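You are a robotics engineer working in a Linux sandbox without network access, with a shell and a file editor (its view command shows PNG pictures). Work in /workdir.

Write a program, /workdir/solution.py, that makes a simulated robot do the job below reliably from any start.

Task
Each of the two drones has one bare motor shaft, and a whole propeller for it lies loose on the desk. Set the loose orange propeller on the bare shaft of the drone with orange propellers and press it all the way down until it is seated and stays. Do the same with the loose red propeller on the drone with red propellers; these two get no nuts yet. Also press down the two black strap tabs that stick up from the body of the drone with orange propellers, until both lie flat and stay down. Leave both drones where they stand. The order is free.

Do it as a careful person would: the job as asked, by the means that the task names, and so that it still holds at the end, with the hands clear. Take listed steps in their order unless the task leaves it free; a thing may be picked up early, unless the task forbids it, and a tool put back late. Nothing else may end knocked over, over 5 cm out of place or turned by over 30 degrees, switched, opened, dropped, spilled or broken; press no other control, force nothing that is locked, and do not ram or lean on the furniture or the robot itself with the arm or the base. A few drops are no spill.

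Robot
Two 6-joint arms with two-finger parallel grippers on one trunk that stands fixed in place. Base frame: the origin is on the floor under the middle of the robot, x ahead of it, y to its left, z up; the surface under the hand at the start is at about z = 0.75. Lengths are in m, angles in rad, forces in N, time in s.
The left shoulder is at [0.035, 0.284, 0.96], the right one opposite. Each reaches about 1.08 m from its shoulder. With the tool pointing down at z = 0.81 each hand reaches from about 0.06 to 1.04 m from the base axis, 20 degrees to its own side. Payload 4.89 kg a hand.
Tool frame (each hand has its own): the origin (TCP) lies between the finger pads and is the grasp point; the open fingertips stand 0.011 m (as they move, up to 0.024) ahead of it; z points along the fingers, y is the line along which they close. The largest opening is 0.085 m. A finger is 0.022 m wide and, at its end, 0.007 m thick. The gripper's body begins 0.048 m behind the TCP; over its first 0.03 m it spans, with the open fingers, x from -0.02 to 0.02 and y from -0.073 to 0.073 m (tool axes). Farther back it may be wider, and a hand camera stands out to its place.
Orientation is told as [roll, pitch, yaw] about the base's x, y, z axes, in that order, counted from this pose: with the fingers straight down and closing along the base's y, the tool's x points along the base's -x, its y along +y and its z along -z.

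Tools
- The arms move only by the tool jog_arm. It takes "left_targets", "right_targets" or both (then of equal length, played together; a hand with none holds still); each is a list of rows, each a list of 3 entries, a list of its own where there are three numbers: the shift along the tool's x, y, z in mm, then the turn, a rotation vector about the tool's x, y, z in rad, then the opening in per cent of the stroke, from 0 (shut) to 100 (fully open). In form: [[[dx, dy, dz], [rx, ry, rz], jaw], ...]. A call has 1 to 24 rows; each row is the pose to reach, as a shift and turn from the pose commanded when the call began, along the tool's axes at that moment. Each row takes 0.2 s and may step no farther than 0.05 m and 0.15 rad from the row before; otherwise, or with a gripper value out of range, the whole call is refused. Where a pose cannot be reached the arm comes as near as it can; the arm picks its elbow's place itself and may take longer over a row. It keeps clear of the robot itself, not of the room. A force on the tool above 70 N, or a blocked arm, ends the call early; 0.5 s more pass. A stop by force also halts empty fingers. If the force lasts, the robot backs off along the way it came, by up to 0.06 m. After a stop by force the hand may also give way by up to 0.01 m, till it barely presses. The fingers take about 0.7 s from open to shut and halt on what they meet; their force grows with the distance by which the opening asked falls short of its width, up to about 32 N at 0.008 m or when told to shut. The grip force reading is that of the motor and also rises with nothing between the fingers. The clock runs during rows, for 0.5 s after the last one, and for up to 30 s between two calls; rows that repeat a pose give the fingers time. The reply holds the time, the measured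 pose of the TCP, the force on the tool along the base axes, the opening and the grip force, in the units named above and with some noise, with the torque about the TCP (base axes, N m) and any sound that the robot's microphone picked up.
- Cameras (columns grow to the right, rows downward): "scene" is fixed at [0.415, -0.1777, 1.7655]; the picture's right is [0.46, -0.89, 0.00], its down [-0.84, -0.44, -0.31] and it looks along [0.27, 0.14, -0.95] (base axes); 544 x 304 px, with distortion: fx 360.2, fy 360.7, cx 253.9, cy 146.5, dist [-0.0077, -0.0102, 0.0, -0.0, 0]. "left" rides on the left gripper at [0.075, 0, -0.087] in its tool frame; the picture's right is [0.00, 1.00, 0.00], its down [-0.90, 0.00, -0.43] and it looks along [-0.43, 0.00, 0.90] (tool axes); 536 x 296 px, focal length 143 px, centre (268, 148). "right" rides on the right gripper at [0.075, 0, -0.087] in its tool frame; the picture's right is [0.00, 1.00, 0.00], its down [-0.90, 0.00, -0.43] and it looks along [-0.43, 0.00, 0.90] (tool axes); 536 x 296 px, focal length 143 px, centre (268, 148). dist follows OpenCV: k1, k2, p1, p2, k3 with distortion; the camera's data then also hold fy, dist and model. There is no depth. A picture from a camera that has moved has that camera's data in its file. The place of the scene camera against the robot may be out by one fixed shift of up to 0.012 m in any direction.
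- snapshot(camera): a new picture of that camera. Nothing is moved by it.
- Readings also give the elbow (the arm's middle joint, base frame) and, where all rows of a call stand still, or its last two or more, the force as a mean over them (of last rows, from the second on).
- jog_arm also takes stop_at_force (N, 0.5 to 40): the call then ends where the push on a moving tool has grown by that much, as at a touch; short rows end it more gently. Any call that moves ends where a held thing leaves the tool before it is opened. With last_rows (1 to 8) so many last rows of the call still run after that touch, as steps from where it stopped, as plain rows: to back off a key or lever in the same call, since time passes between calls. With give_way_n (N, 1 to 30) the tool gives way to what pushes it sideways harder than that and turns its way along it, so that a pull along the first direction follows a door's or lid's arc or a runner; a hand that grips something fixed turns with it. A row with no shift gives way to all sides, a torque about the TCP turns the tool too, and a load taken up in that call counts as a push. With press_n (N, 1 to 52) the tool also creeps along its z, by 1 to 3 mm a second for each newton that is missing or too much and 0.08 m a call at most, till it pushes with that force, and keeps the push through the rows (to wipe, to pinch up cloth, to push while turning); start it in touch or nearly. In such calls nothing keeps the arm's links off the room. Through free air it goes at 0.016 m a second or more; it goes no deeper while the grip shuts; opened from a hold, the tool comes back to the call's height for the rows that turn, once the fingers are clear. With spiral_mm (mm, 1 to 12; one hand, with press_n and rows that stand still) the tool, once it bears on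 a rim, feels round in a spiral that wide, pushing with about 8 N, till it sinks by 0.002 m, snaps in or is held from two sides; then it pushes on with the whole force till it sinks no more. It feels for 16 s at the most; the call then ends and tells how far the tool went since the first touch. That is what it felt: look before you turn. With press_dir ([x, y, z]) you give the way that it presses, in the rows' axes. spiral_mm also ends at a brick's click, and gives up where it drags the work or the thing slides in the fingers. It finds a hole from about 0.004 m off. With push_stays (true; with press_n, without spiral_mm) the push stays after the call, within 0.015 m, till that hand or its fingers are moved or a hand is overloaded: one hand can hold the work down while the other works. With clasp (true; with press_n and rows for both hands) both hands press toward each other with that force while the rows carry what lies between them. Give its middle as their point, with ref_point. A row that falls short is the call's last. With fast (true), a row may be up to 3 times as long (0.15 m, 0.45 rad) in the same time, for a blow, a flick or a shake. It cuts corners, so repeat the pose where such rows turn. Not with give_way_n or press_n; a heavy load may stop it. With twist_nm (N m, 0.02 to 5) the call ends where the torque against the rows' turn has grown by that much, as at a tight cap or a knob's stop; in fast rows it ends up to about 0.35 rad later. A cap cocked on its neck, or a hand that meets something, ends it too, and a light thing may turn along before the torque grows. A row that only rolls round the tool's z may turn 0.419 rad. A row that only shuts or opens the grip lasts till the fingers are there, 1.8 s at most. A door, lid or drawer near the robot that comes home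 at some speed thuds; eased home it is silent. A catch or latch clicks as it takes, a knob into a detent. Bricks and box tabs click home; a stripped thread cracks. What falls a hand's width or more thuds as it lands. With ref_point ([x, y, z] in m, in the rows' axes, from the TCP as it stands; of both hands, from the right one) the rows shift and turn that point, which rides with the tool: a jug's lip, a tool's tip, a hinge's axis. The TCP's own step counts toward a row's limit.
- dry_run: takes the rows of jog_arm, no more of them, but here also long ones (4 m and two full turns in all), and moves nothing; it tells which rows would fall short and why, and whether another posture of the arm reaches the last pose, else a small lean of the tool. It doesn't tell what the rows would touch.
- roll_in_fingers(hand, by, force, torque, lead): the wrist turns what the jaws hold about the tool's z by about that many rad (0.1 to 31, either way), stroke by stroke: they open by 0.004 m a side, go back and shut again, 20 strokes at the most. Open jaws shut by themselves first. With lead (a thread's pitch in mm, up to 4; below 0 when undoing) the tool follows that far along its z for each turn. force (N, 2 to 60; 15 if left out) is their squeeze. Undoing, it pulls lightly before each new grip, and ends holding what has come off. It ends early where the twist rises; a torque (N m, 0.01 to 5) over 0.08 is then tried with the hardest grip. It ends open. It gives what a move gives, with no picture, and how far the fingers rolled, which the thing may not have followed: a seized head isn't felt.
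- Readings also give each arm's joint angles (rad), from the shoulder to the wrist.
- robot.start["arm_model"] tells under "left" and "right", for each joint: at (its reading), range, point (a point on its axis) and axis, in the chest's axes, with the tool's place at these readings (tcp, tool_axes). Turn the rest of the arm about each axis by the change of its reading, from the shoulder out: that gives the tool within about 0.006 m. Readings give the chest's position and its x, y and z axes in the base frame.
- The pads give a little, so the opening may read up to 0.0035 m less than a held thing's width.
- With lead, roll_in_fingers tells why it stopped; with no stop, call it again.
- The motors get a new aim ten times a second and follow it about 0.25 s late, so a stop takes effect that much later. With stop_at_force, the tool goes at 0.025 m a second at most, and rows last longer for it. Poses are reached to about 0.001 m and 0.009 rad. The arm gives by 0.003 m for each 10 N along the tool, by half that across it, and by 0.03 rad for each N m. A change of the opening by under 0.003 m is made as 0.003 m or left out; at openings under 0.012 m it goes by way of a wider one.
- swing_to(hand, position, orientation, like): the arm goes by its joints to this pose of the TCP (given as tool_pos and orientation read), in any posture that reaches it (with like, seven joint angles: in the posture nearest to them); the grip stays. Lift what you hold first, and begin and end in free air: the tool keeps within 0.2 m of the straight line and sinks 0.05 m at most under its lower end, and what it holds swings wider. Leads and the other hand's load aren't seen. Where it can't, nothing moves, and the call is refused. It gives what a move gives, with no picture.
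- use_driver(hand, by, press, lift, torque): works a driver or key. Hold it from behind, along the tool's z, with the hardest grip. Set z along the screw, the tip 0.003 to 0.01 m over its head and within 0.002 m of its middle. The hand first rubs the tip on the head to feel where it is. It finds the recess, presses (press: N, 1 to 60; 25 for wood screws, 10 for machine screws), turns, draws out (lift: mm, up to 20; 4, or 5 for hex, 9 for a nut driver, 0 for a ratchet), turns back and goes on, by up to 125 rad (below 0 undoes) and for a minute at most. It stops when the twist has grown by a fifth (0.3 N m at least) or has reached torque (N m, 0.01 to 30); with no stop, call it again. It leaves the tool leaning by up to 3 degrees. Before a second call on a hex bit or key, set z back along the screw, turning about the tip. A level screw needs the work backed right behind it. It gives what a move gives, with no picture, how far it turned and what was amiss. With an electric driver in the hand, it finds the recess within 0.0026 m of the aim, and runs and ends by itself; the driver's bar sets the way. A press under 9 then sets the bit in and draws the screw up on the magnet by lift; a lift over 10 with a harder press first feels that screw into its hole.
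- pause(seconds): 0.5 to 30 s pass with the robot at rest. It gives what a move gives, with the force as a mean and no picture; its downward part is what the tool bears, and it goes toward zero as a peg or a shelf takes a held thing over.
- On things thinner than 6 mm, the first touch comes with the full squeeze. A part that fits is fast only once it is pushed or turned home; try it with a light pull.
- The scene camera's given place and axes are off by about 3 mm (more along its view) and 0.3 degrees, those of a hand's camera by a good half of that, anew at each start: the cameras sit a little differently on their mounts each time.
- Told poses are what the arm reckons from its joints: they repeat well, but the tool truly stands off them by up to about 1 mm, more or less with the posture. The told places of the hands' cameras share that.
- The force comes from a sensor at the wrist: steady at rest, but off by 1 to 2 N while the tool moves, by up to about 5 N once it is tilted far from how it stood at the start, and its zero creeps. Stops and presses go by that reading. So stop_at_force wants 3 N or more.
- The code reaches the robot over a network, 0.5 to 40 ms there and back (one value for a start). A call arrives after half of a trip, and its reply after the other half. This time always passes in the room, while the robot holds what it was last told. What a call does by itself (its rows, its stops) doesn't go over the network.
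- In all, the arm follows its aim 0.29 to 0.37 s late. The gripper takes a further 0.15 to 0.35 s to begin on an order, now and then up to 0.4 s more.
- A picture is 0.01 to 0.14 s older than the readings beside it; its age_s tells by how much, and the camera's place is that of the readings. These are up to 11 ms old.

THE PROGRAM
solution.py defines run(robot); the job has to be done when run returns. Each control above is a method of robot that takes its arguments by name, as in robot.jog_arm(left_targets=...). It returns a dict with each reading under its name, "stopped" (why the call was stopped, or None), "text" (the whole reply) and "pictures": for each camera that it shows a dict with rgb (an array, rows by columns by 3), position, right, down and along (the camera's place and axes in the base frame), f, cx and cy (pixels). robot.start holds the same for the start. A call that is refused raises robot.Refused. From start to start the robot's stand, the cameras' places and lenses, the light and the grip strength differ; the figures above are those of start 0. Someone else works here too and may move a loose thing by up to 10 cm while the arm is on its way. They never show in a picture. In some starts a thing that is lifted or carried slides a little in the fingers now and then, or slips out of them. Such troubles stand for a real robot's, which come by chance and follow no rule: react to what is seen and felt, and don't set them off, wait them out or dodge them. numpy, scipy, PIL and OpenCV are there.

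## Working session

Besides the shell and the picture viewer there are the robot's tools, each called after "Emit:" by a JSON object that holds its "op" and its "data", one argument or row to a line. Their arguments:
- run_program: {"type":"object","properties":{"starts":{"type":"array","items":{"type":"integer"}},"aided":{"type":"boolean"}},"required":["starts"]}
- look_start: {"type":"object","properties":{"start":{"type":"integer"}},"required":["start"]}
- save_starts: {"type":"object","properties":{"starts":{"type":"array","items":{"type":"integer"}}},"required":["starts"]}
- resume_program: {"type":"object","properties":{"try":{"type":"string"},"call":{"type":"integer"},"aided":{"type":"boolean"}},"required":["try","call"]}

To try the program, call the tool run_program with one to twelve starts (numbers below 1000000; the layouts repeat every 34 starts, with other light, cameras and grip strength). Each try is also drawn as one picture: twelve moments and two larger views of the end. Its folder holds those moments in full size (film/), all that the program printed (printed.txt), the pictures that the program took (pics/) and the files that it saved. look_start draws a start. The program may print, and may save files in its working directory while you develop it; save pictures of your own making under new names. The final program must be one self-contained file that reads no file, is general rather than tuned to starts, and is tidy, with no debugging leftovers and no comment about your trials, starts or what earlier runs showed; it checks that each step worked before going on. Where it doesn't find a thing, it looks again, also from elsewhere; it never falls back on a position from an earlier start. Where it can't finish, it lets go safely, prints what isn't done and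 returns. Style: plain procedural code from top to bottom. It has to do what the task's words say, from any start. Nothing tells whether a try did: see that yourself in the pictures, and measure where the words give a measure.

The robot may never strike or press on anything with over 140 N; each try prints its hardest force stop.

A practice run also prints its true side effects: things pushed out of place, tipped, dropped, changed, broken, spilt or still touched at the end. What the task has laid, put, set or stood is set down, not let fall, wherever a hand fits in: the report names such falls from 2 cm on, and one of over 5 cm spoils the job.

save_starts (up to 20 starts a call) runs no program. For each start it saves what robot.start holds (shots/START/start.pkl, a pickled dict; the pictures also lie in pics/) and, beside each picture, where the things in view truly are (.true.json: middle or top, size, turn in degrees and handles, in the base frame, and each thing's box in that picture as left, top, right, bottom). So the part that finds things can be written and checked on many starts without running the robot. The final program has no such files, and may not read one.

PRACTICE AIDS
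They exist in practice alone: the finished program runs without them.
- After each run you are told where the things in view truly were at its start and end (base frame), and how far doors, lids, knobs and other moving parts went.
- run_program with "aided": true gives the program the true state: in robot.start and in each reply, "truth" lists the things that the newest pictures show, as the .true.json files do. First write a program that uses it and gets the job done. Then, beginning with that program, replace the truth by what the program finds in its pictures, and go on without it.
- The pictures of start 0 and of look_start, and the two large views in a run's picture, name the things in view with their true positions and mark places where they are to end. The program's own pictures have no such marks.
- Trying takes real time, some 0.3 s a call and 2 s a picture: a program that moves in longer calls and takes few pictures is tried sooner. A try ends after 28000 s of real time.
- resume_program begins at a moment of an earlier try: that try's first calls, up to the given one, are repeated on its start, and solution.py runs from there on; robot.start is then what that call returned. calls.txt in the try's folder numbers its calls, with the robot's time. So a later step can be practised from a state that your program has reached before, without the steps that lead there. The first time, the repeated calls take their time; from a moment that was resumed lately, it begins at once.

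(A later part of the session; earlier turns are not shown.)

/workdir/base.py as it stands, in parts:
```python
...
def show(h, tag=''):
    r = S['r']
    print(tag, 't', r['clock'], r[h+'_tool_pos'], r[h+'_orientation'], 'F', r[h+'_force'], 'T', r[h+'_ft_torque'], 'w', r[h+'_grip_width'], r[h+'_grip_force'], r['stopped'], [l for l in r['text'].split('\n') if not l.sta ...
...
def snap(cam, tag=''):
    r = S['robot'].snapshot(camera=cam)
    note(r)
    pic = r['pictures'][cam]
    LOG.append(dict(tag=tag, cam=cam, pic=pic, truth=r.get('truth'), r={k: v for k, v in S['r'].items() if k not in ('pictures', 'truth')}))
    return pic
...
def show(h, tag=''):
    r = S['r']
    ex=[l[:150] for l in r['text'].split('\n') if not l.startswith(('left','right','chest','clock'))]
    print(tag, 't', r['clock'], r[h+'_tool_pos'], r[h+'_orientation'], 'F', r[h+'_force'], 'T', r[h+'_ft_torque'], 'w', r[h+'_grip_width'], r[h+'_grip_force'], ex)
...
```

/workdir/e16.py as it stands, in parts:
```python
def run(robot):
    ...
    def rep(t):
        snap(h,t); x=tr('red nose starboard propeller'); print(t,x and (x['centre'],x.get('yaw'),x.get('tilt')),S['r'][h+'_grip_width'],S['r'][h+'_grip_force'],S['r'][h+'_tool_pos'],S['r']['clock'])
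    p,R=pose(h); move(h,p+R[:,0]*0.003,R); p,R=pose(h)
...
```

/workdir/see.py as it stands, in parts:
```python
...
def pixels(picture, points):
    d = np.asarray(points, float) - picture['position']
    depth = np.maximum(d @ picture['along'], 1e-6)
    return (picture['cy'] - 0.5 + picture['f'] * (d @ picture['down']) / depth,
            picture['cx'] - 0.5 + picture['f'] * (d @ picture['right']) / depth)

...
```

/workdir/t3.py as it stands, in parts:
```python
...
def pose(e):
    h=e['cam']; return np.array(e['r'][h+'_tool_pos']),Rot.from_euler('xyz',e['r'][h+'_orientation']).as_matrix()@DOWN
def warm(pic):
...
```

```bash
cd /workdir; cat > sol.py <<'E'
"""Fits the loose orange and red propellers to their drones and presses the orange drone's strap tabs flat."""
from types import SimpleNamespace

import cv2
import numpy as np
from scipy import ndimage
from scipy.spatial.transform import Rotation

UP = np.array([0.0, 0.0, 1.0])
DESK = 0.75

# The hand, in its tool frame.
TOOL_DOWN = np.diag([-1.0, 1.0, -1.0])
CAMERA = np.array([0.075, 0.0, -0.087])
FINGERTIP = 0.024
PAD_EDGE = 0.0113
FREE_ROWS = 160  # Picture rows from here on show the fingers.

# A propeller.
HUB_RADIUS = 0.0066
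HUB_HALF_HEIGHT = 0.0035
LOOSE_HEIGHT = DESK + 0.006
HELD_WIDTH = (0.0127, 0.0145)

# A drone, in its own frame: u toward the tail, v to the left of that.
MOTORS = np.array([[-0.067, -0.091], [-0.067, 0.091], [0.067, -0.091], [0.067, 0.091]])
MOUNT_AHEAD = 0.049
MOUNTED_HEIGHT = DESK + 0.038
SHAFT_TIP = DESK + 0.0475
SEAT_DEPTH = 0.013
STRAP_TOP = DESK + 0.07
TABS = {'nose': (0.006, 0.018), 'tail': (0.051, -0.028)}

TRAVEL_HEIGHT = DESK + 0.15
CARRY_HEIGHT = DESK + 0.11
SIGHT_HEIGHT = DESK + 0.091
CLOSE_RANGE = 0.135
LOOKOUTS = [(0.78, -0.2), (0.78, 0.2), (0.78, -0.45), (0.78, 0.45), (0.62, -0.25), (0.62, 0.25), (0.78, 0.0)]


# ---------------------------------------------------------------- geometry

def heading(angle):
    angle = np.asarray(angle, float)
    return np.stack([np.cos(angle), np.sin(angle), np.zeros_like(angle)], -1)


def wrapped(angle, period=2 * np.pi):
    return (angle + period / 2) % period - period / 2


def at_height(place, height):
    return np.array([place[0], place[1], height])


def apart(a, b):
    return np.linalg.norm(np.asarray(a)[..., :2] - np.asarray(b)[..., :2], axis=-1)


def placed(poses, model):
    """Where the points (u, v, z) of a model lie when it stands at the poses (x, y, angle)."""
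    x, y, angle = np.moveaxis(np.asarray(poses, float)[..., None, :], -1, 0)
    u, v, z = np.asarray(model, float).T
    cos, sin = np.cos(angle), np.sin(angle)
    return np.stack([x + cos * u - sin * v, y + sin * u + cos * v, z + 0 * x], -1)


def level_grid(middle, half_x, half_y, step):
    x, y = (np.arange(-round(half / step), round(half / step) + 1) * step for half in (half_x, half_y))
    return np.asarray(middle, float) + np.stack([*np.meshgrid(x, y, indexing='ij'), np.zeros((len(x), len(y)))], -1)


def motor_places(pose, height):
    return placed(pose, np.c_[MOTORS, np.full(4, height)])


def tool_axes(orientation):
    return Rotation.from_euler('xyz', orientation).as_matrix() @ TOOL_DOWN


# ---------------------------------------------------------------- seeing

def channels(picture):
    return np.moveaxis(picture['rgb'], 2, 0).astype(np.float32)


def pixels(picture, points):
    rays = np.asarray(points, float) - picture['position']
    scale = picture['f'] / np.maximum(rays @ picture['along'], 1e-6)
    return picture['cy'] - 0.5 + scale * (rays @ picture['down']), picture['cx'] - 0.5 + scale * (rays @ picture['right'])


def sample(picture, image, points, order=1):
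    return ndimage.map_coordinates(image, pixels(picture, points), order=order, mode='nearest', prefilter=False)


def in_view(picture, points):
    row, column = pixels(picture, points)
    return (row >= 0) & (row < FREE_ROWS) & (column >= 0) & (column < picture['rgb'].shape[1] - 1)


def best_poses(score, tries, steps, spacing, count):
    """The best few poses (x, y, angle) among the tries that lie well apart, each refined and with its score."""
    if len(tries) == 0:
        return []
    values = np.concatenate([score(part) for part in np.array_split(tries, len(tries) // 5000 + 1)])
    around = np.stack(np.meshgrid(*[np.arange(-2, 3)] * 3), -1).reshape(-1, 3) * steps
    found = []
    while len(tries) and len(found) < count:
        pose = tries[np.argmax(values)]
        others = apart(tries, pose) > spacing
        tries, values = tries[others], values[others]
        for scale in (1, 1, 0.5, 0.25, 0.125):
            pose = pose + scale * around[np.argmax(score(pose + scale * around))]
        found.append((pose, score(pose[None])[0]))
    return sorted(found, key=lambda entry: -entry[1])


def best_place(score, guess, reach):
    """The place level with the guess and within reach of it that scores best, with its score."""
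    step = 0.0006
    while step > 2e-5:
        tries = level_grid(guess, reach, reach, step).reshape(-1, 3)
        values = score(tries)
        guess, reach, step = tries[np.argmax(values)], step, step / 3
    return guess, values.max()


def drones_in(picture):
    """Poses where four dark arms and an orange camera mount show."""
    red, green, blue = channels(picture)
    orange, dark = np.clip(red - blue, 0, 80) / 80, -np.log(np.maximum(green, blue) + 20)
    along = np.concatenate([np.linspace(0.42, 0.72, 5)[:, None] * motor for motor in MOTORS])
    across = along[:, ::-1] * [1, -1] / np.linalg.norm(along, axis=1, keepdims=True)
    arm_edges = [np.c_[np.r_[along + side * across, along - side * across], np.full(40, DESK + 0.012)]
                 for side in (0.0035, 0.0105)]
    rim = np.array([(-1, -0.5), (-1, 0.5), (1, -0.5), (1, 0.5), (-0.5, -1), (0.5, -1), (-0.5, 1), (0.5, 1)])
    mount_edges = [np.c_[rim * half - [MOUNT_AHEAD, 0], np.full(8, DESK + 0.05)]
                   for half in ((0.016, 0.012), (0.024, 0.020))]

    def score(poses):
        arms = np.subtract(*(sample(picture, dark, placed(poses, points)) for points in arm_edges))
        mount = np.subtract(*(sample(picture, orange, placed(poses, points)) for points in mount_edges))
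        return 0.7 * np.tanh(arms / 0.6).mean(1) + 0.3 * mount.mean(1)

    grid = level_grid(at_height(picture['position'], DESK + 0.05), 0.3, 0.45, 0.004)
    mounts = grid[cv2.blur(sample(picture, orange, grid) * in_view(picture, grid), (6, 6)) > 0.5]
    angles = np.radians(np.arange(-180, 180, 5))
    tries = mounts[:, None] + MOUNT_AHEAD * heading(angles)
    tries[..., 2] = angles
    return best_poses(score, tries.reshape(-1, 3), (0.002, 0.002, 0.03), 0.12, 3)


def blade_points(height, aside=0.0):
    blades = np.c_[np.zeros((3, 2)), np.radians([0, 120, 240])]
    return placed(blades, [(u, aside, height) for u in np.linspace(0.018, 0.054, 7)]).reshape(-1, 3)


def propellers_at(picture, hubs, height, count):
    """Poses at or near these hub places where three blades show that are warmer than their surroundings."""
    red, green, blue = channels(picture)
    warm = red - 0.35 * (green + blue)
    lines = [blade_points(height, aside) for aside in (-0.003, 0.003, -0.012, 0.012)]

    def score(poses):
        values = [sample(picture, warm, placed(poses, line)) for line in lines]
        contrast = np.mean(values[:2], 0) - np.max(values[2:], 0)
        blades = np.tanh(contrast / 30).reshape(len(poses), 3, -1).mean(2)
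        return (blades.mean(1) + blades.min(1)) / 2

    angles = np.radians(np.arange(0, 120, 8))
    tries = np.c_[np.repeat(hubs[:, :2], len(angles), 0), np.tile(angles, len(hubs))]
    return best_poses(score, tries, (0.0015, 0.0015, 0.05), 0.03, count)


def propeller_colour(picture, poses, height):
    points = placed(poses, blade_points(height))
    _, green, blue = (sample(picture, channel, points) for channel in channels(picture))
    return 'orange' if np.median((green - blue) / (green + blue + 20)) > 0.07 else 'red'


def loose_propellers_in(picture, colour, drones):
    """Poses of propellers of this colour that are not on a drone's motor, the clearest first."""
    red, green, _ = channels(picture)
    camera = picture['position']
    grid = level_grid(at_height(camera, LOOSE_HEIGHT), 0.25, 0.45, 0.004)
    redness = cv2.blur(sample(picture, red - green, grid), (7, 7))
    likely = (redness > cv2.blur(redness, (31, 31)) + 4) & in_view(picture, grid)
    for drone in drones.values():
        for motor in motor_places(drone.pose, MOUNTED_HEIGHT):
            behind = camera + (motor - camera) * (camera[2] - LOOSE_HEIGHT) / (camera[2] - MOUNTED_HEIGHT)
            likely &= apart(grid, behind) > 0.025
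    return [pose for pose, score in propellers_at(picture, grid[likely], LOOSE_HEIGHT, 4)
            if score > 0.45 and propeller_colour(picture, pose, LOOSE_HEIGHT) == colour]


def ring_centre(picture, images, guess, radius, reach):
    """The centre about which the images are most nearly the same all round, and how nearly (0 to 1)."""
    radii = np.linspace(0.1, 1, 12)
    rings = radii[:, None, None] * radius * heading(np.arange(32) * np.pi / 16)
    weights = np.sqrt(radii) / np.sqrt(radii).sum()

    def score(centres):
        between = within = 0
        for image in images:
            values = sample(picture, image, centres[:, None, None] + rings, 3)
            means = values.mean(2)
            between = between + (means - (means @ weights)[:, None]) ** 2 @ weights
            within = within + values.var(2) @ weights
        return between / (between + within + 4.0)

    return best_place(score, guess, reach)


def shaft_in(picture, guess):
    """The tip of a bare shaft seen from above, or None."""
    bell, _ = ring_centre(picture, channels(picture), guess, 0.014, 0.008)
    tip, score = ring_centre(picture, [channels(picture).mean(0)], bell, 0.0042, 0.0018)
    print('  shaft', np.round(tip * 1000, 1), round(score, 2)) #DEV
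    return tip if score > 0.75 else None


def hole_in(picture, guess):
    """The hole of a propeller's hub seen from above, or None."""
    red, green, _ = channels(picture)
    hole, score = ring_centre(picture, [red - green], guess, 0.0048, 0.004)
    print('  hole', np.round(hole * 1000, 1), round(score, 2)) #DEV
    return hole if score > 0.7 else None


def hub_at_fingers(arm, picture, ahead):
    """Where the outline of a hub between the fingertips lies in the tool frame, and how clear it is."""
    position, axes = tool_pose(arm)
    red, green, _ = channels(picture)
    angles = np.radians(np.r_[np.arange(-40, 41, 5), np.arange(85, 146, 5), -np.arange(85, 146, 5)])
    outward = heading(angles) @ axes.T
    rim = HUB_RADIUS * outward + HUB_HALF_HEIGHT * np.sign(np.cos(angles))[:, None] * axes[:, 2]

    def score(centres):
        inner, outer = (sample(picture, red - green, centres[:, None] + rim + side * outward, 3) for side in (-0.0007, 0.0007))
        return (inner - outer).mean(1)

    centre, clarity = best_place(score, position + axes @ [ahead, 0, FINGERTIP - 0.0045], 0.005)
    return axes.T @ (centre - position), clarity


def raised_tabs(picture, pose):
    """The tabs whose white print does not face up, as it does when they lie flat."""
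    grey = channels(picture).min(0)
    raised = []
    for name, (u, v) in TABS.items():
        label, strap = (sample(picture, grey, placed(pose, level_grid([u, middle, STRAP_TOP], 0.005, half, 0.001).reshape(-1, 3)))
                        for middle, half in ((0.85 * v, 0.012), (v - np.sign(v) * 0.03, 0.005)))
        print('  tab', name, np.percentile(label, 75) - np.median(strap)) #DEV
        if np.percentile(label, 75) < np.median(strap) + 50:
            raised.append(name)
    return raised


# ---------------------------------------------------------------- moving

def reading(arm, name):
    return np.array(arm.state[f'{arm.side}_{name}'])


def tool_pose(arm):
    return reading(arm, 'tool_pos'), tool_axes(reading(arm, 'orientation'))


def jog(arm, shifts, turns=None, **options):
    """Plays rows given in the tool's axes and tells why they stopped early, if they did."""
    turns = np.zeros((len(shifts), 3)) if turns is None else turns
    rows = [[(1000 * np.asarray(shift, float)).tolist(), np.asarray(turn).tolist(), arm.opening]
            for shift, turn in zip(shifts, turns)]
    arm.state = arm.robot.jog_arm(**{f'{arm.side}_targets': rows}, **options)
    arm.parked = False
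    if arm.state['stopped'] and not options: print('  STOP', arm.state['stopped'], reading(arm, 'tool_pos'), reading(arm, 'grip_width')) #DEV
    return arm.state['stopped']


def slide(arm, shift, step, rest=1, **options):
    """Shifts the tool along its own axes, in rows no longer than step."""
    count = max(1, int(np.ceil(np.linalg.norm(shift) / step)))
    return jog(arm, [np.multiply(shift, min(row / count, 1)) for row in range(1, count + rest + 1)], **options)


def move_to(arm, position, yaw, pitch=0.0, step=0.04, **options):
    """Moves the tool on a straight line to a pose in the base frame."""
    start = np.r_[reading(arm, 'tool_pos'), reading(arm, 'orientation')]
    change = np.r_[position, 0.0, pitch, yaw] - start
    count = int(np.ceil(max(np.linalg.norm(change[:3]) / step, np.linalg.norm(change[3:]) / 0.13, 1)))
    path = [start + change * min(row / count, 1) for row in range(1, count + 2)]
    for first in range(0, len(path), 24):
        here, axes = tool_pose(arm)
        poses = path[first:first + 24]
        turns = [Rotation.from_matrix(axes.T @ tool_axes(pose[3:])).as_rotvec() for pose in poses]
        if jog(arm, [axes.T @ (pose[:3] - here) for pose in poses], turns, **options):
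            break
    return arm.state['stopped']


def set_fingers(arm, opening):
    arm.opening = float(opening)
    jog(arm, np.zeros((5, 3)))


def rise_to(arm, height):
    position, axes = tool_pose(arm)
    if position[2] < height - 0.002:
        slide(arm, axes.T @ UP * (height - position[2]), 0.015)


def travel_to(arm, position, yaw, pitch=0.0, height=TRAVEL_HEIGHT):
    """Goes to a pose by a way that stays at or above this height until the tool is over it."""
    if apart(reading(arm, 'tool_pos'), position) > 0.012:
        rise_to(arm, height)
        if position[2] < height - 0.002:
            move_to(arm, at_height(position, height), yaw, pitch)
    move_to(arm, position, yaw, pitch)


def park(arm):
    if not arm.parked:
        arm.opening = arm.opening if reading(arm, 'tool_pos')[2] < TRAVEL_HEIGHT - 0.005 else 100.0
        rise_to(arm, TRAVEL_HEIGHT)
        arm.opening = 100.0
        move_to(arm, [0.58, 0.45 if arm.side == 'left' else -0.45, DESK + 0.28], 0.0)
        arm.parked = True


def arm_for(arms, place):
    """The arm on this place's side, with the other one out of its way."""
    side, other = ('left', 'right') if place[1] > 0 else ('right', 'left')
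    park(arms[other])
    return arms[side]


def look(arm):
    arm.state = arm.robot.snapshot(camera=arm.side)
    return arm.state['pictures'][arm.side]


def look_down(arm, place, camera_height, yaw=0.0, pitch=0.09, height=TRAVEL_HEIGHT):
    """A picture taken with the hand's camera straight above a place."""
    travel_to(arm, at_height(place, camera_height) - tool_axes([0, pitch, yaw]) @ CAMERA, yaw, pitch, height)
    return look(arm)


# ---------------------------------------------------------------- finding

def examine_drone(arm, pose):
    """What a view from above tells about the drone near this pose, or None if there is none."""
    for _ in range(3):
        picture = look_down(arm, pose, DESK + 0.30, wrapped(pose[2], np.pi))
        near = [found for found, score in drones_in(picture) if score > 0.4 and apart(found, pose) < 0.13]
        if not near:
            return None
        pose = near[0]
        if apart(pose, picture['position']) < 0.015:
            break
    seen = [propellers_at(picture, motor[None], MOUNTED_HEIGHT, 1)[0] for motor in motor_places(pose, MOUNTED_HEIGHT)]
    scores = np.array([score for _, score in seen])
    print('  drone', np.round(pose, 4), np.round(scores, 2)) #DEV
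    if np.sum(scores > 0.45) < 2:
        return None
    colour = propeller_colour(picture, [blades for blades, score in seen if score > 0.45], MOUNTED_HEIGHT)
    return SimpleNamespace(pose=pose, colour=colour, mounted=scores, raised=raised_tabs(picture, pose))


def find_drone(arms, colour, drones):
    """Looks for the drone with propellers of this colour, first where it was last seen, and notes it in drones."""
    if colour in drones:
        last = drones.pop(colour)
        drone = examine_drone(arm_for(arms, last.pose), last.pose)
        if drone:
            drones[drone.colour] = drone
    for place in LOOKOUTS:
        if colour in drones:
            break
        for pose, score in drones_in(look_down(arm_for(arms, place), place, DESK + 0.35)):
            if score > 0.3 and colour not in drones and all(apart(pose, known.pose) > 0.1 for known in drones.values()):
                drone = examine_drone(arm_for(arms, pose), pose)
                if drone:
                    drones[drone.colour] = drone
    return drones.get(colour)


def find_propeller(arms, colour, drones, first_place):
    """The pose of the loose propeller of this colour, or None."""
    for place in [first_place, *sorted(LOOKOUTS, key=lambda lookout: apart(lookout, first_place))]:
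        found = loose_propellers_in(look_down(arm_for(arms, place), place, DESK + 0.33), colour, drones)
        if found:
            return found[0]
    return None


# ---------------------------------------------------------------- the strap tabs

def press_tab(arm, pose, name):
    """Folds a tab over with the shut fingers, coming from outside, and presses it onto its strap."""
    u, v = TABS[name]
    yaw = wrapped(pose[2], np.pi)
    outside, over, onto = placed(pose, [(u, np.sign(v) * 0.095, STRAP_TOP + 0.008), (u, v, STRAP_TOP + 0.008),
                                        (u, v, STRAP_TOP - 0.015)]) + FINGERTIP * UP
    arm.opening = 0.0
    travel_to(arm, outside, yaw)
    move_to(arm, over, yaw, step=0.008, stop_at_force=12)
    move_to(arm, onto, yaw, step=0.003, stop_at_force=6)
    print('  pressed', name, reading(arm, 'tool_pos'), 'click' in arm.state['text']) #DEV
    rise_to(arm, TRAVEL_HEIGHT)
    arm.opening = 100.0


def press_tabs(arms, drones):
    for _ in range(3):
        drone = drones.get('orange')
        if not drone or not drone.raised:
            return
        for name in drone.raised:
            press_tab(arm_for(arms, drone.pose), drone.pose, name)
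        find_drone(arms, 'orange', drones)


# ---------------------------------------------------------------- the propellers

def holds_hub(arm):
    return HELD_WIDTH[0] < reading(arm, 'grip_width') < HELD_WIDTH[1]


def grasp_yaws(pose):
    """The ways to straddle one blade, the least turn of the wrist first."""
    return sorted(wrapped(pose[2] + np.radians([0, 120, 240])), key=abs)[:2]


def centre_on_hub(arm, pose, colour, drones, choice):
    """Brings the camera close over a loose propeller; gives its hole and the yaw to grasp it at, or None."""
    yaw = grasp_yaws(pose)[choice]
    arm.opening = 28.0
    for _ in range(4):
        picture = look_down(arm, pose, DESK + CLOSE_RANGE, yaw, 0.0, SIGHT_HEIGHT - 0.04 if apart(arm.state.get('pictures', {}).get(arm.side, {}).get('position', [9, 9]), pose) < 0.02 and reading(arm, 'tool_pos')[2] < SIGHT_HEIGHT else TRAVEL_HEIGHT)
    return None
E
echo
```

```text
(no output)
```

```bash
cd /workdir; python - <<'E'
s=open('sol.py').read()
s=s[:s.index('def grasp_yaws')]
s=s.replace('''        arm.opening = arm.opening if reading(arm, 'tool_pos')[2] < TRAVEL_HEIGHT - 0.005 else 100.0
''','')
s+='''def grasp_yaws(pose, drones):
    """The yaws at which the fingers straddle one blade: first those clear of the drones and easy for the wrist."""
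    motors = np.concatenate([motor_places(drone.pose, DESK) for drone in drones.values()])

    def awkwardness(yaw):
        room = min(apart(motors, pose + reach * heading(yaw)).min() for reach in (0.02, CAMERA[0]))
        return abs(yaw) + 50 * max(0.0, 0.1 - room)

    return sorted((yaw for yaw in wrapped(pose[2] + np.radians([0, 120, 240])) if abs(yaw) < 2.4), key=awkwardness)


def centre_on_hub(arm, pose, yaw):
    """Brings the camera close above a loose propeller; gives its hole and the yaw of the blade, or None."""
    arm.opening = 28.0
    travel_to(arm, at_height(pose, SIGHT_HEIGHT) + CAMERA[0] * heading(yaw), yaw)
    for _ in range(4):
        if move_to(arm, at_height(pose, DESK + CLOSE_RANGE) - tool_axes([0, 0, yaw]) @ CAMERA, yaw, step=0.01, stop_at_force=5):
            return None
        picture = look(arm)
        pose, score = propellers_at(picture, level_grid(pose, 0.02, 0.02, 0.004).reshape(-1, 3), LOOSE_HEIGHT, 1)[0]
        if score < 0.45:
            return None
        turn = wrapped(pose[2] - yaw, 2 * np.pi / 3)
        yaw += turn
        hole = hole_in(picture, at_height(pose, LOOSE_HEIGHT))
        if hole is not None and apart(hole, picture['position']) < 0.004 and abs(turn) < 0.15:
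            return hole, yaw
    return None


def let_go(arm):
    set_fingers(arm, 24)
    rise_to(arm, SIGHT_HEIGHT)


def pick_up(arm, pose, yaw):
    """Takes a loose propeller by its hub; tells where its hole then lies in the tool frame, or None."""
    found = centre_on_hub(arm, pose, yaw)
    if not found:
        return None
    hole, yaw = found
    astride = hole + 0.018 * heading(yaw)
    move_to(arm, at_height(astride, DESK + FINGERTIP + 0.016), yaw)
    touched = move_to(arm, at_height(astride, DESK + FINGERTIP - 0.008), yaw, step=0.003, stop_at_force=4)
    slide(arm, [0, 0, -0.001], 0.001)
    position, axes = tool_pose(arm)
    outline, clarity = hub_at_fingers(arm, look(arm), 0.018)
    correction = axes.T @ (hole - position) - outline
    print('  down', position[2], np.round(correction[:2] * 1000, 2), round(clarity, 1)) #DEV
    if not touched or position[2] > DESK + FINGERTIP + 0.009 or apart(correction, (0, 0)) > 0.003:
        return None
    arm.opening = 20.0
    slide(arm, [0.011, 0, 0], 0.002)
    set_fingers(arm, 0)
    outline, clarity = hub_at_fingers(arm, look(arm), PAD_EDGE)
    print('  shut', reading(arm, 'grip_width'), np.round(outline[:2] * 1000, 2), np.round((outline + correction)[:2] * 1000, 2), round(clarity, 1)) #DEV
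    if not holds_hub(arm):
        let_go(arm)
        return None
    return SimpleNamespace(hole=at_height(outline + correction, FINGERTIP), outline=outline, taken_at=reading(arm, 'tool_pos'), yaw=yaw)


def put_back(arm, grip):
    """Sets what the fingers still hold down where it was taken, and opens them."""
    if reading(arm, 'grip_width') > 0.0008:
        travel_to(arm, grip.taken_at + 0.06 * UP, grip.yaw, height=CARRY_HEIGHT)
        move_to(arm, grip.taken_at, grip.yaw, step=0.005, stop_at_force=4)
    let_go(arm)


def fitting_yaw(pose, shaft):
    """A yaw that keeps the fingers and the held blade outside the drone's body."""
    outward = np.arctan2(shaft[1] - pose[1], shaft[0] - pose[0])
    sideways = pose[2] + np.sign(wrapped(outward - pose[2])) * np.pi / 2
    return min(wrapped(sideways + np.radians([-45, 0, 45])), key=abs)


def settle_over(arm, target, hole, yaw):
    """Brings the held hole just above a target. The arm ignores very small steps, so each one rides on a hop."""
    move_to(arm, target - tool_axes([0, 0, yaw]) @ hole + 0.012 * UP, yaw, step=0.02)
    slide(arm, [0, 0, 0.007], 0.007)
    for _ in range(3):
        position, axes = tool_pose(arm)
        error = axes.T @ (target - position - axes @ hole) * [1, 1, 0]
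        if np.linalg.norm(error) < 0.0002:
            break
        jog(arm, [error - [0, 0, 0.005], error - [0, 0, 0.005], error, error])


def thread_onto(arm, shaft, pose, grip):
    """Feels for the shaft with the held hub, each time at the likeliest offset that has not failed yet.

    Gives the shaft's tip once the hub is on it, else None.
    """
    yaw = fitting_yaw(pose, shaft)
    axes = tool_axes([0, 0, yaw])
    offsets = level_grid((0, 0, 0), 0.003, 0.002, 0.0001)
    spread = (offsets[..., 0] / 0.0006) ** 2 + (offsets[..., 1] / 0.0004) ** 2
    chance = (1 + spread / 4) ** -3
    outward = (shaft - pose) * [1, 1, 0] / apart(shaft, pose)
    rise_to(arm, CARRY_HEIGHT)
    for probe in range(PROBES):
        if not holds_hub(arm):
            return None
        picture = look_down(arm, shaft, SHAFT_TIP + CLOSE_RANGE - 0.004, yaw, 0.0, SIGHT_HEIGHT if probe else CARRY_HEIGHT)
        shaft = shaft_in(picture, shaft)
        if shaft is None or not holds_hub(arm):
            return None
        outline, clarity = hub_at_fingers(arm, picture, PAD_EDGE)
        offset = offsets.reshape(-1, 3)[np.argmax(cv2.GaussianBlur(chance, (0, 0), 3))]
        centre = shaft + 0.00045 * outward + axes @ [0.0006, 0, 0]
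        settle_over(arm, centre + axes @ offset, grip.hole, yaw)
        position, now = tool_pose(arm)
        offset = axes.T @ (position + now @ grip.hole - centre)
        stopped = slide(arm, [0, 0, position[2] - FINGERTIP - SHAFT_TIP + 0.0075], 0.0012, stop_at_force=3)
        p2, now2 = tool_pose(arm); print('  probe', arm.side, probe, np.round(offset[:2] * 1000, 2), np.round((axes.T @ (p2 + now2 @ grip.hole - centre))[:2] * 1000, 2), 'depth %.1f' % (1000 * (SHAFT_TIP + FINGERTIP - p2[2])), 'miss' if stopped else 'IN', 'slid', np.round((outline - grip.outline)[:2] * 1000, 2), reading(arm, 'grip_width')) #DEV
        if holds_hub(arm) and SHAFT_TIP + FINGERTIP - reading(arm, 'tool_pos')[2] > 0.006:
            return shaft
        chance *= 1 - 0.8 * np.exp(-0.5 * (apart(offsets, offset) / 0.00033) ** 2)
        rise_to(arm, SIGHT_HEIGHT)
    return None


def press_home(arm, force):
    """Presses straight down; tells whether the hub was heard to snap onto its seat at the right depth."""
    jog(arm, np.zeros((4, 3)), press_n=force)
    depth = SHAFT_TIP + FINGERTIP - reading(arm, 'tool_pos')[2]
    print('  press depth %.1f' % (depth * 1000), 'snap' in arm.state['text'], reading(arm, 'grip_width')) #DEV
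    return 'snap' in arm.state['text'] and depth > SEAT_DEPTH


def fit_propeller(arms, colour, drones):
    """Tells whether the loose propeller of this colour ended seated on its drone."""
    last_seen = None
    for attempt in range(ATTEMPTS):
        drone = find_drone(arms, colour, drones)
        if not drone:
            return False
        shaft = motor_places(drone.pose, SHAFT_TIP)[np.argmin(drone.mounted)]
        pose = find_propeller(arms, colour, drones, shaft if last_seen is None else last_seen)
        print('  propeller', colour, pose) #DEV
        if pose is None:
            continue
        last_seen = pose
        arm = arm_for(arms, (pose + shaft) / 2)
        yaws = grasp_yaws(pose, drones)
        grip = pick_up(arm, pose, yaws[attempt // 2 % len(yaws)])
        if not grip:
            continue
        if thread_onto(arm, shaft, drone.pose, grip) is None:
            put_back(arm, grip)
            continue
        seated = press_home(arm, 20) or press_home(arm, 30)
        let_go(arm)
        return seated
    return False


def run(robot):
    arms = {side: SimpleNamespace(robot=robot, side=side, state=robot.start, opening=100.0, parked=False)
            for side in ('left', 'right')}
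    drones = {}
    find_drone(arms, 'orange', drones)
    find_drone(arms, 'red', drones)
    press_tabs(arms, drones)
    for colour in ('orange', 'red'):
        print(colour, fit_propeller(arms, colour, drones), arms['left'].state['clock'], arms['right'].state['clock'])
    for arm in arms.values():
        park(arm)
'''
s=s.replace("CLOSE_RANGE = 0.135\n","CLOSE_RANGE = 0.135\nATTEMPTS = 6\nPROBES = 14\n")
open('sol.py','w').write(s)
E
cp sol.py solution.py; python -c "import solution"
```

```text
(no output)
```

Emit:
{"op": "run_program", "data": {
  "starts": [3]
}}

```text
start 3: the program crashed; ended at 5 s after 3 calls; force stops 0; side effects: none; picture: runs/021_start3/film.png
truly, at the start (base frame, m): amber drone nose port motor middle [0.695, -0.205, 0.776], turned to -0.0 degrees (shut 0.0, open 360.0); red drone nose starboard motor middle [0.715, 0.209, 0.776], turned to 0.0 degrees (shut 0.0, open 360.0); amber drone nose strap tab middle [0.789, -0.075, 0.808], turned to 70.0 degrees (shut 0.0, open 70.0); amber drone tail strap tab middle [0.814, -0.201, 0.817], turned to 70.0 degrees (shut 0.0, open 70.0); red drone nose strap tab middle [0.777, 0.147, 0.796], turned to -0.0 degrees (shut 0.0, open 70.0); red drone nose battery strap middle [0.772, 0.122, 0.79], slid to -0.0 (shut -0.003, open 0.003); red-propeller drone middle [0.767, 0.109, 0.777], turned -99.0 degrees; red tail starboard propeller middle [0.844, 0.199, 0.786], turned -90.0 degrees; tied strap bundle middle [0.831, 0.247, 0.77], turned -88.0 degrees; red drone tail starboard motor middle [0.847, 0.187, 0.776], turned to -0.3 degrees (shut 0.0, open 360.0); red drone tail battery strap middle [0.811, 0.09, 0.792], slid to -0.0 (shut -0.003, open 0.003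); red nose starboard propeller middle [0.713, 0.371, 0.754], turned -90.0 degrees; red nose port propeller middle [0.69, 0.019, 0.786], turned -89.0 degrees; red drone tail strap tab middle [0.807, 0.065, 0.797], turned to -0.0 degrees (shut 0.0, open 70.0); red drone nose port motor middle [0.686, 0.031, 0.775], turned to 0.3 degrees (shut 0.0, open 360.0); red drone power socket middle [0.865, 0.099, 0.807], turned to 8.0 degrees (shut -15.0, open 45.0)
truly, at the end (base frame, m): amber drone nose port motor middle [0.695, -0.205, 0.776], turned to -0.0 degrees (shut 0.0, open 360.0); red drone nose starboard motor middle [0.715, 0.209, 0.776], turned to 0.0 degrees (shut 0.0, open 360.0); amber drone nose strap tab middle [0.789, -0.075, 0.808], turned to 70.0 degrees (shut 0.0, open 70.0); amber drone tail strap tab middle [0.814, -0.201, 0.817], turned to 70.0 degrees (shut 0.0, open 70.0); amber drone power socket middle [0.871, -0.149, 0.805], turned to 32.0 degrees (shut -15.0, open 45.0); amber drone tail battery strap middle [0.823, -0.146, 0.797], slid to -0.0 (shut -0.003, open 0.003); amber tail port propeller middle [0.818, -0.221, 0.788], turned -90.0 degrees; amber drone power wires middle [0.86, -0.141, 0.787], turned to -0.0 degrees (shut -10.0, open 10.0); amber drone nose battery strap middle [0.781, -0.13, 0.797], slid to -0.0 (shut -0.003, open 0.003); amber drone tail port motor middle [0.827, -0.228, 0.776], turned to -0.0 degrees (shut 0.0, open 360.0); amber-propeller drone middle [0.775, -0.126, 0.777], turned -99.0 degrees; amber tail starboard propeller middle [0.857, -0.061, 0.788], turned -90.0 degrees; amber drone tail starboard motor middle [0.856, -0.047, 0.776], turned to -0.0 degrees (shut 0.0, open 360.0); desk pad middle [0.775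, -0.097, 0.751], turned -89.0 degrees; main speaker middle [1.014, -0.358, 0.837], turned -93.0 degrees; padded pouch middle [0.87, -0.377, 0.77]
truly, parts that move: amber drone nose port motor turns from 0 (shut) to 360 (open) degrees: -0 at the start, -0 to -0 on the way, -0 at the end; red drone nose starboard motor turns from 0 (shut) to 360 (open) degrees: 0 at the start, 0 to 0 on the way, 0 at the end; amber drone nose strap tab turns from 0 (shut) to 70 (open) degrees: 70 at the start, 70 to 70 on the way, 70 at the end; amber drone tail strap tab turns from 0 (shut) to 70 (open) degrees: 70 at the start, 70 to 70 on the way, 70 at the end; red drone nose strap tab turns from 0 (shut) to 70 (open) degrees: -0 at the start, -0 to -0 on the way, -0 at the end; red drone nose battery strap slides from -3 (shut) to 3 (open) mm: -0 at the start, -0 to -0 on the way, -0 at the end; red drone tail starboard motor turns from 0 (shut) to 360 (open) degrees: -0.3 at the start, -0.3 to -0.3 on the way, -0.3 at the end; red drone tail battery strap slides from -3 (shut) to 3 (open) mm: -0 at the start, -0 to -0 on the way, -0 at the end
Traceback (most recent call last):
  File "solution.py", line 593, in run
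    find_drone(arms, 'orange', drones)
    ~~~~~~~~~~^^^^^^^^^^^^^^^^^^^^^^^^
  File "solution.py", line 383, in find_drone
    drone = examine_drone(arm_for(arms, pose), pose)
  File "solution.py", line 355, in examine_drone
    picture = look_down(arm, pose, DESK + 0.30, wrapped(pose[2], np.pi))
  File "solution.py", line 346, in look_down
    travel_to(arm, at_height(place, camera_height) - tool_axes([0, pitch, yaw]) @ CAMERA, yaw, pitch, height)
    ~~~~~~~~~^^^^^^^^^^^^^^^^^^^^^^^^^^^^^^^^^^^^^^^^^^^^^^^^^^^^^^^^^^^^^^^^^^^^^^^^^^^^^^^^^^^^^^^^^^^^^^^^
  File "solution.py", line 317, in travel_to
    if apart(reading(arm, 'tool_pos'), position) > 0.012:
             ~~~~~~~^^^^^^^^^^^^^^^^^
  File "solution.py", line 265, in reading
    return np.array(arm.state[f'{arm.side}_{name}'])
                    ~~~~~~~~~^^^^^^^^^^^^^^^^^^^^^^
KeyError: 'right_tool_pos'
```

```bash
cd /workdir; python - <<'E'
s=open('sol.py').read()
s=s.replace("""    arm.state = arm.robot.snapshot(camera=arm.side)
    return arm.state['pictures'][arm.side]""","""    return arm.robot.snapshot(camera=arm.side)['pictures'][arm.side]""")
open('sol.py','w').write(s)
E
cp sol.py solution.py; wc -l sol.py
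```

```text
598 sol.py
```

Emit:
{"op": "run_program", "data": {
  "starts": [3],
  "aided": true
}}

```text
start 3: the program ran to its end; ended at 604 s after 423 calls; force stops 0; side effects: none; picture: runs/022_start3/film.png
truly, at the start (base frame, m): amber drone nose port motor middle [0.695, -0.205, 0.776], turned to -0.0 degrees (shut 0.0, open 360.0); red drone nose starboard motor middle [0.715, 0.209, 0.776], turned to 0.0 degrees (shut 0.0, open 360.0); amber drone nose strap tab middle [0.789, -0.075, 0.808], turned to 70.0 degrees (shut 0.0, open 70.0); amber drone tail strap tab middle [0.814, -0.201, 0.817], turned to 70.0 degrees (shut 0.0, open 70.0); red drone nose strap tab middle [0.777, 0.147, 0.796], turned to -0.0 degrees (shut 0.0, open 70.0); red drone nose battery strap middle [0.772, 0.122, 0.79], slid to -0.0 (shut -0.003, open 0.003); red-propeller drone middle [0.767, 0.109, 0.777], turned -99.0 degrees; red tail starboard propeller middle [0.844, 0.199, 0.786], turned -90.0 degrees; tied strap bundle middle [0.831, 0.247, 0.77], turned -88.0 degrees; red drone tail starboard motor middle [0.847, 0.187, 0.776], turned to -0.3 degrees (shut 0.0, open 360.0); red drone tail battery strap middle [0.811, 0.09, 0.792], slid to -0.0 (shut -0.003, open 0.003); red nose starboard propeller middle [0.713, 0.371, 0.754], turned -90.0 degrees; red nose port propeller middle [0.69, 0.019, 0.786], turned -89.0 degrees; red drone tail strap tab middle [0.807, 0.065, 0.797], turned to -0.0 degrees (shut 0.0, open 70.0); red drone nose port motor middle [0.686, 0.031, 0.775], turned to 0.3 degrees (shut 0.0, open 360.0); red drone power socket middle [0.865, 0.099, 0.807], turned to 8.0 degrees (shut -15.0, open 45.0)
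truly, at the end (base frame, m): amber drone nose port motor middle [0.696, -0.207, 0.776], turned to 144.7 degrees (shut 0.0, open 360.0); red drone nose starboard motor middle [0.717, 0.209, 0.776], turned to 2.7 degrees (shut 0.0, open 360.0); amber drone nose strap tab middle [0.784, -0.107, 0.81], turned to -0.0 degrees (shut 0.0, open 70.0); amber drone tail strap tab middle [0.82, -0.167, 0.81], turned to -0.0 degrees (shut 0.0, open 70.0); drone video goggles middle [0.743, -0.592, 0.801], turned -20.0 degrees; amber nose port propeller middle [0.705, -0.219, 0.788], turned -52.0 degrees; red nose starboard propeller middle [0.708, 0.202, 0.786], turned -102.0 degrees; padded pouch middle [0.87, -0.377, 0.77]; amber tail port propeller middle [0.819, -0.22, 0.788], turned -89.0 degrees; tied strap bundle middle [0.831, 0.247, 0.77], turned -88.0 degrees; yellow battery black lead middle [0.893, 0.498, 0.758]; amber drone tail port motor middle [0.829, -0.227, 0.776], turned to -0.0 degrees (shut 0.0, open 360.0); yellow battery red lead middle [0.901, 0.499, 0.762]; yellow battery plug middle [0.899, 0.424, 0.754], turned -180.0 degrees; red drone nose strap tab middle [0.777, 0.147, 0.796], turned to -0.0 degrees (shut 0.0, open 70.0); yellow battery middle [0.895, 0.6, 0.768], turned -90.0 degrees
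truly, parts that move: amber drone nose port motor turns from 0 (shut) to 360 (open) degrees: -0 at the start, -0 to 153.8 on the way, 144.7 at the end; red drone nose starboard motor turns from 0 (shut) to 360 (open) degrees: 0 at the start, 0 to 2.7 on the way, 2.7 at the end; amber drone nose strap tab turns from 0 (shut) to 70 (open) degrees: 70 at the start, -0 to 70 on the way, -0 at the end; amber drone tail strap tab turns from 0 (shut) to 70 (open) degrees: 70 at the start, -0 to 70 on the way, -0 at the end; red drone nose strap tab turns from 0 (shut) to 70 (open) degrees: -0 at the start, -0 to -0 on the way, -0 at the end; red drone nose battery strap slides from -3 (shut) to 3 (open) mm: -0 at the start, -0 to -0 on the way, -0 at the end; red drone tail starboard motor turns from 0 (shut) to 360 (open) degrees: -0.3 at the start, -0.4 to -0.3 on the way, -0.4 at the end; red drone tail battery strap slides from -3 (shut) to 3 (open) mm: -0 at the start, -0 to -0 on the way, 0 at the end
] depth 1.3 miss slid [-0.59  1.2 ] 0.0136
  shaft [ 696.2 -207.1  797.5] 0.96
  probe right 6 [-0.14  0.39] [0.25 0.19] depth 1.4 miss slid [-0.5   1.06] 0.0136
  shaft [ 696.1 -206.9  797.5] 0.97
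  probe right 7 [0.99 0.17] [1.01 0.36] depth 1.4 miss slid [-0.4   1.19] 0.0136
  shaft [ 695.2 -207.5  797.5] 0.96
  probe right 8 [-0.39 -0.62] [-0.49 -0.27] depth 1.4 miss slid [-0.81  0.92] 0.0136
  shaft [ 695.2 -207.5  797.5] 0.95
  probe right 9 [ 1.13 -0.46] [ 0.96 -0.53] depth 1.7 miss slid [-0.67  1.18] 0.0136
  shaft [ 695.1 -207.3  797.5] 0.97
  probe right 10 [-1.07  0.18] [-1.17  0.48] depth 1.5 miss slid [-0.43  1.28] 0.0136
  shaft [ 695.3 -207.3  797.5] 0.91
  probe right 11 [0.78 0.36] [0.83 0.66] depth 1.5 miss slid [-0.72  1.44] 0.0136
  shaft [ 695.2 -207.5  797.5] 0.95
  probe right 12 [ 0.51 -0.1 ] [ 0.48 -0.24] depth 1.6 miss slid [-0.53  1.29] 0.0136
  shaft [ 694.9 -207.3  797.5] 0.97
  probe right 13 [-1.15  0.71] [-1.21  0.29] depth 1.5 miss slid [-0.28  1.06] 0.0136
  drone [ 0.776  -0.1275 -0.1483] [0.06 0.99 0.96 0.93]
  tab nose 153.51613
  tab tail 103.11574
  propeller orange [ 0.6992     -0.3860625   0.60225536]
  hole [ 696.5 -386.3  756. ] 0.95
  hole [ 696.7 -386.1  756. ] 0.96
  down 0.7778 [1.17 0.09] 25.2
  shut 0.0136 [9.29 0.2 ] [10.46  0.29] 24.7
  shaft [ 695.2 -207.2  797.5] 0.97
  probe right 0 [ 0.52 -0.17] [0.36 0.24] depth 1.4 miss slid [ 0.14 -0.33] 0.0136
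  shaft [ 695.1 -207.5  797.5] 0.95
  probe right 1 [-0.1   0.08] [-0.24  0.13] depth 1.6 miss slid [ 0.19 -0.51] 0.0136
  shaft [ 695.2 -207.7  797.5] 0.97
  probe right 2 [-0.79 -0.05] [-0.49  0.08] depth 1.6 miss slid [ 0.01 -0.57] 0.0136
  shaft [ 695.1 -207.6  797.5] 0.97
  probe right 3 [ 0.27 -0.4 ] [ 0.18 -0.46] depth 1.5 miss slid [ 0.13 -0.62] 0.0136
  shaft [ 695.  -207.3  797.5] 0.98
  probe right 4 [0.73 0.42] [0.65 0.41] depth 1.4 miss slid [-0.07 -0.57] 0.0136
  shaft [ 695.4 -207.5  797.5] 0.97
  probe right 5 [-0.35  0.55] [-0.41  0.63] depth 7.0 IN slid [-0.17 -0.43] 0.0136
  press depth 16.7 True 0.0136
orange True 17.7 553.5
  drone [ 0.771   0.1074 -0.1633] [0.83 0.25 0.81 0.9 ]
  tab nose 15.820305
  tab tail 38.06732
  propeller red [0.7209375  0.37715    0.81275804]
  hole [720.8 378.5 756. ] 0.98
  down 0.7743 [0.07 0.06] 42.6
  shut 0.0136 [11.04 -1.91] [11.11 -1.85] 37.1
  shaft [717.1 207.9 797.5] 0.9
  probe left 0 [-0.28 -0.39] [-0.12 -0.27] depth 7.5 IN slid [0.17 0.47] 0.0136
  press depth 18.8 True 0.0136
red True 599.4 557.8
```

```bash
cd /workdir; head -32 runs/022_start3/printed.txt | grep -v shaft
```

```text
  drone [ 0.777  -0.1285 -0.1595] [0.07 0.99 0.96 0.95]
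  tab nose -6.268322
  tab tail -7.851166
  drone [ 0.7697  0.1066 -0.152 ] [0.84 0.29 0.8  0.88]
  tab nose 38.52189
  tab tail 38.154
  pressed nose [ 0.7865 -0.1111  0.8416] True
  pressed tail [ 0.8239 -0.1641  0.8415] True
  drone [ 0.7768 -0.1268 -0.1633] [0.09 0.99 0.97 0.96]
  tab nose 154.48001
  tab tail 130.95602
  drone [ 0.7768 -0.1277 -0.167 ] [0.09 0.98 0.96 0.95]
  tab nose 148.7506
  tab tail 139.29758
  propeller orange [ 0.7004875  -0.3825625   0.46475536]
  hole [ 701.5 -380.6  756. ] 0.97
  down 0.7781 [ 1.05 -0.2 ] 26.7
  shut 0.0136 [ 8.88 -1.63] [ 9.92 -1.84] 22.1
  probe right 0 [-0.12 -0.29] [-0.01 -0.45] depth 1.8 miss slid [-0.15  1.35] 0.0136
  probe right 1 [ 0.89 -0.06] [ 0.94 -0.14] depth 1.5 miss slid [-0.29  1.49] 0.0136
  probe right 2 [0.5  0.05] [0.38 0.62] depth 1.6 miss slid [-0.13  1.31] 0.0136
  probe right 3 [-0.81  0.07] [-1.01  0.23] depth 1.9 miss slid [-0.05  1.34] 0.0136
  probe right 4 [-0.76  0.32] [-0.8   0.54] depth 1.7 miss slid [0.03 1.52] 0.0136
  probe right 5 [-0.53  0.1 ] [-0.76  0.43] depth 1.7 miss slid [-0.29  1.43] 0.0136
  probe right 6 [0.33 1.01] [0.02 1.02] depth 1.7 miss slid [-0.03  1.18] 0.0136
```

View /workdir/runs/022_start3/film.png

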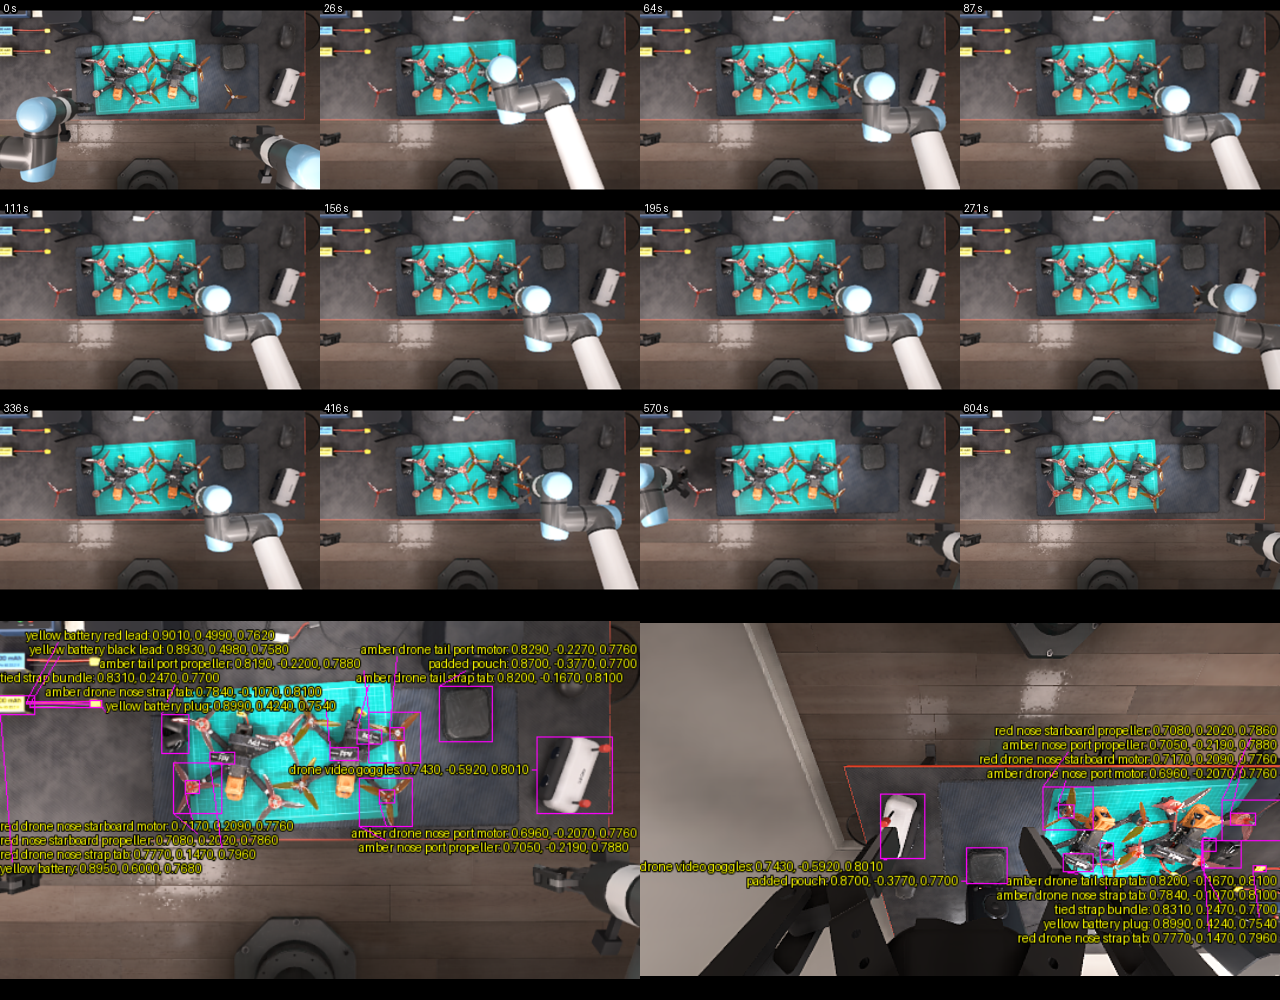

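```bash
cd /workdir; python - <<'E'
s=open('sol.py').read()
s=s.replace("""        let_go(arm)
        return None
    return SimpleNamespace(hole=at_height(outline + correction, FINGERTIP), outline=outline, taken_at=reading(arm, 'tool_pos'), yaw=yaw)
""","""        let_go(arm)
        return None
    taken_at = reading(arm, 'tool_pos')
    slide(arm, [0, 0, -0.012], 0.006)
    outline, clarity = hub_at_fingers(arm, look(arm), PAD_EDGE)
    print('  lifted', reading(arm, 'grip_width'), np.round(outline[:2] * 1000, 2), np.round((outline + correction)[:2] * 1000, 2), round(clarity, 1)) #DEV
    return SimpleNamespace(hole=at_height(outline + correction, FINGERTIP), outline=outline, taken_at=taken_at, yaw=yaw)
""")
s=s.replace("""        park(arm)
""","""        park(arm)
    print(' ' * 1500) #DEV
""") if False else s
open('sol.py','w').write(s)
E
cp sol.py solution.py
```

```text
(no output)
```

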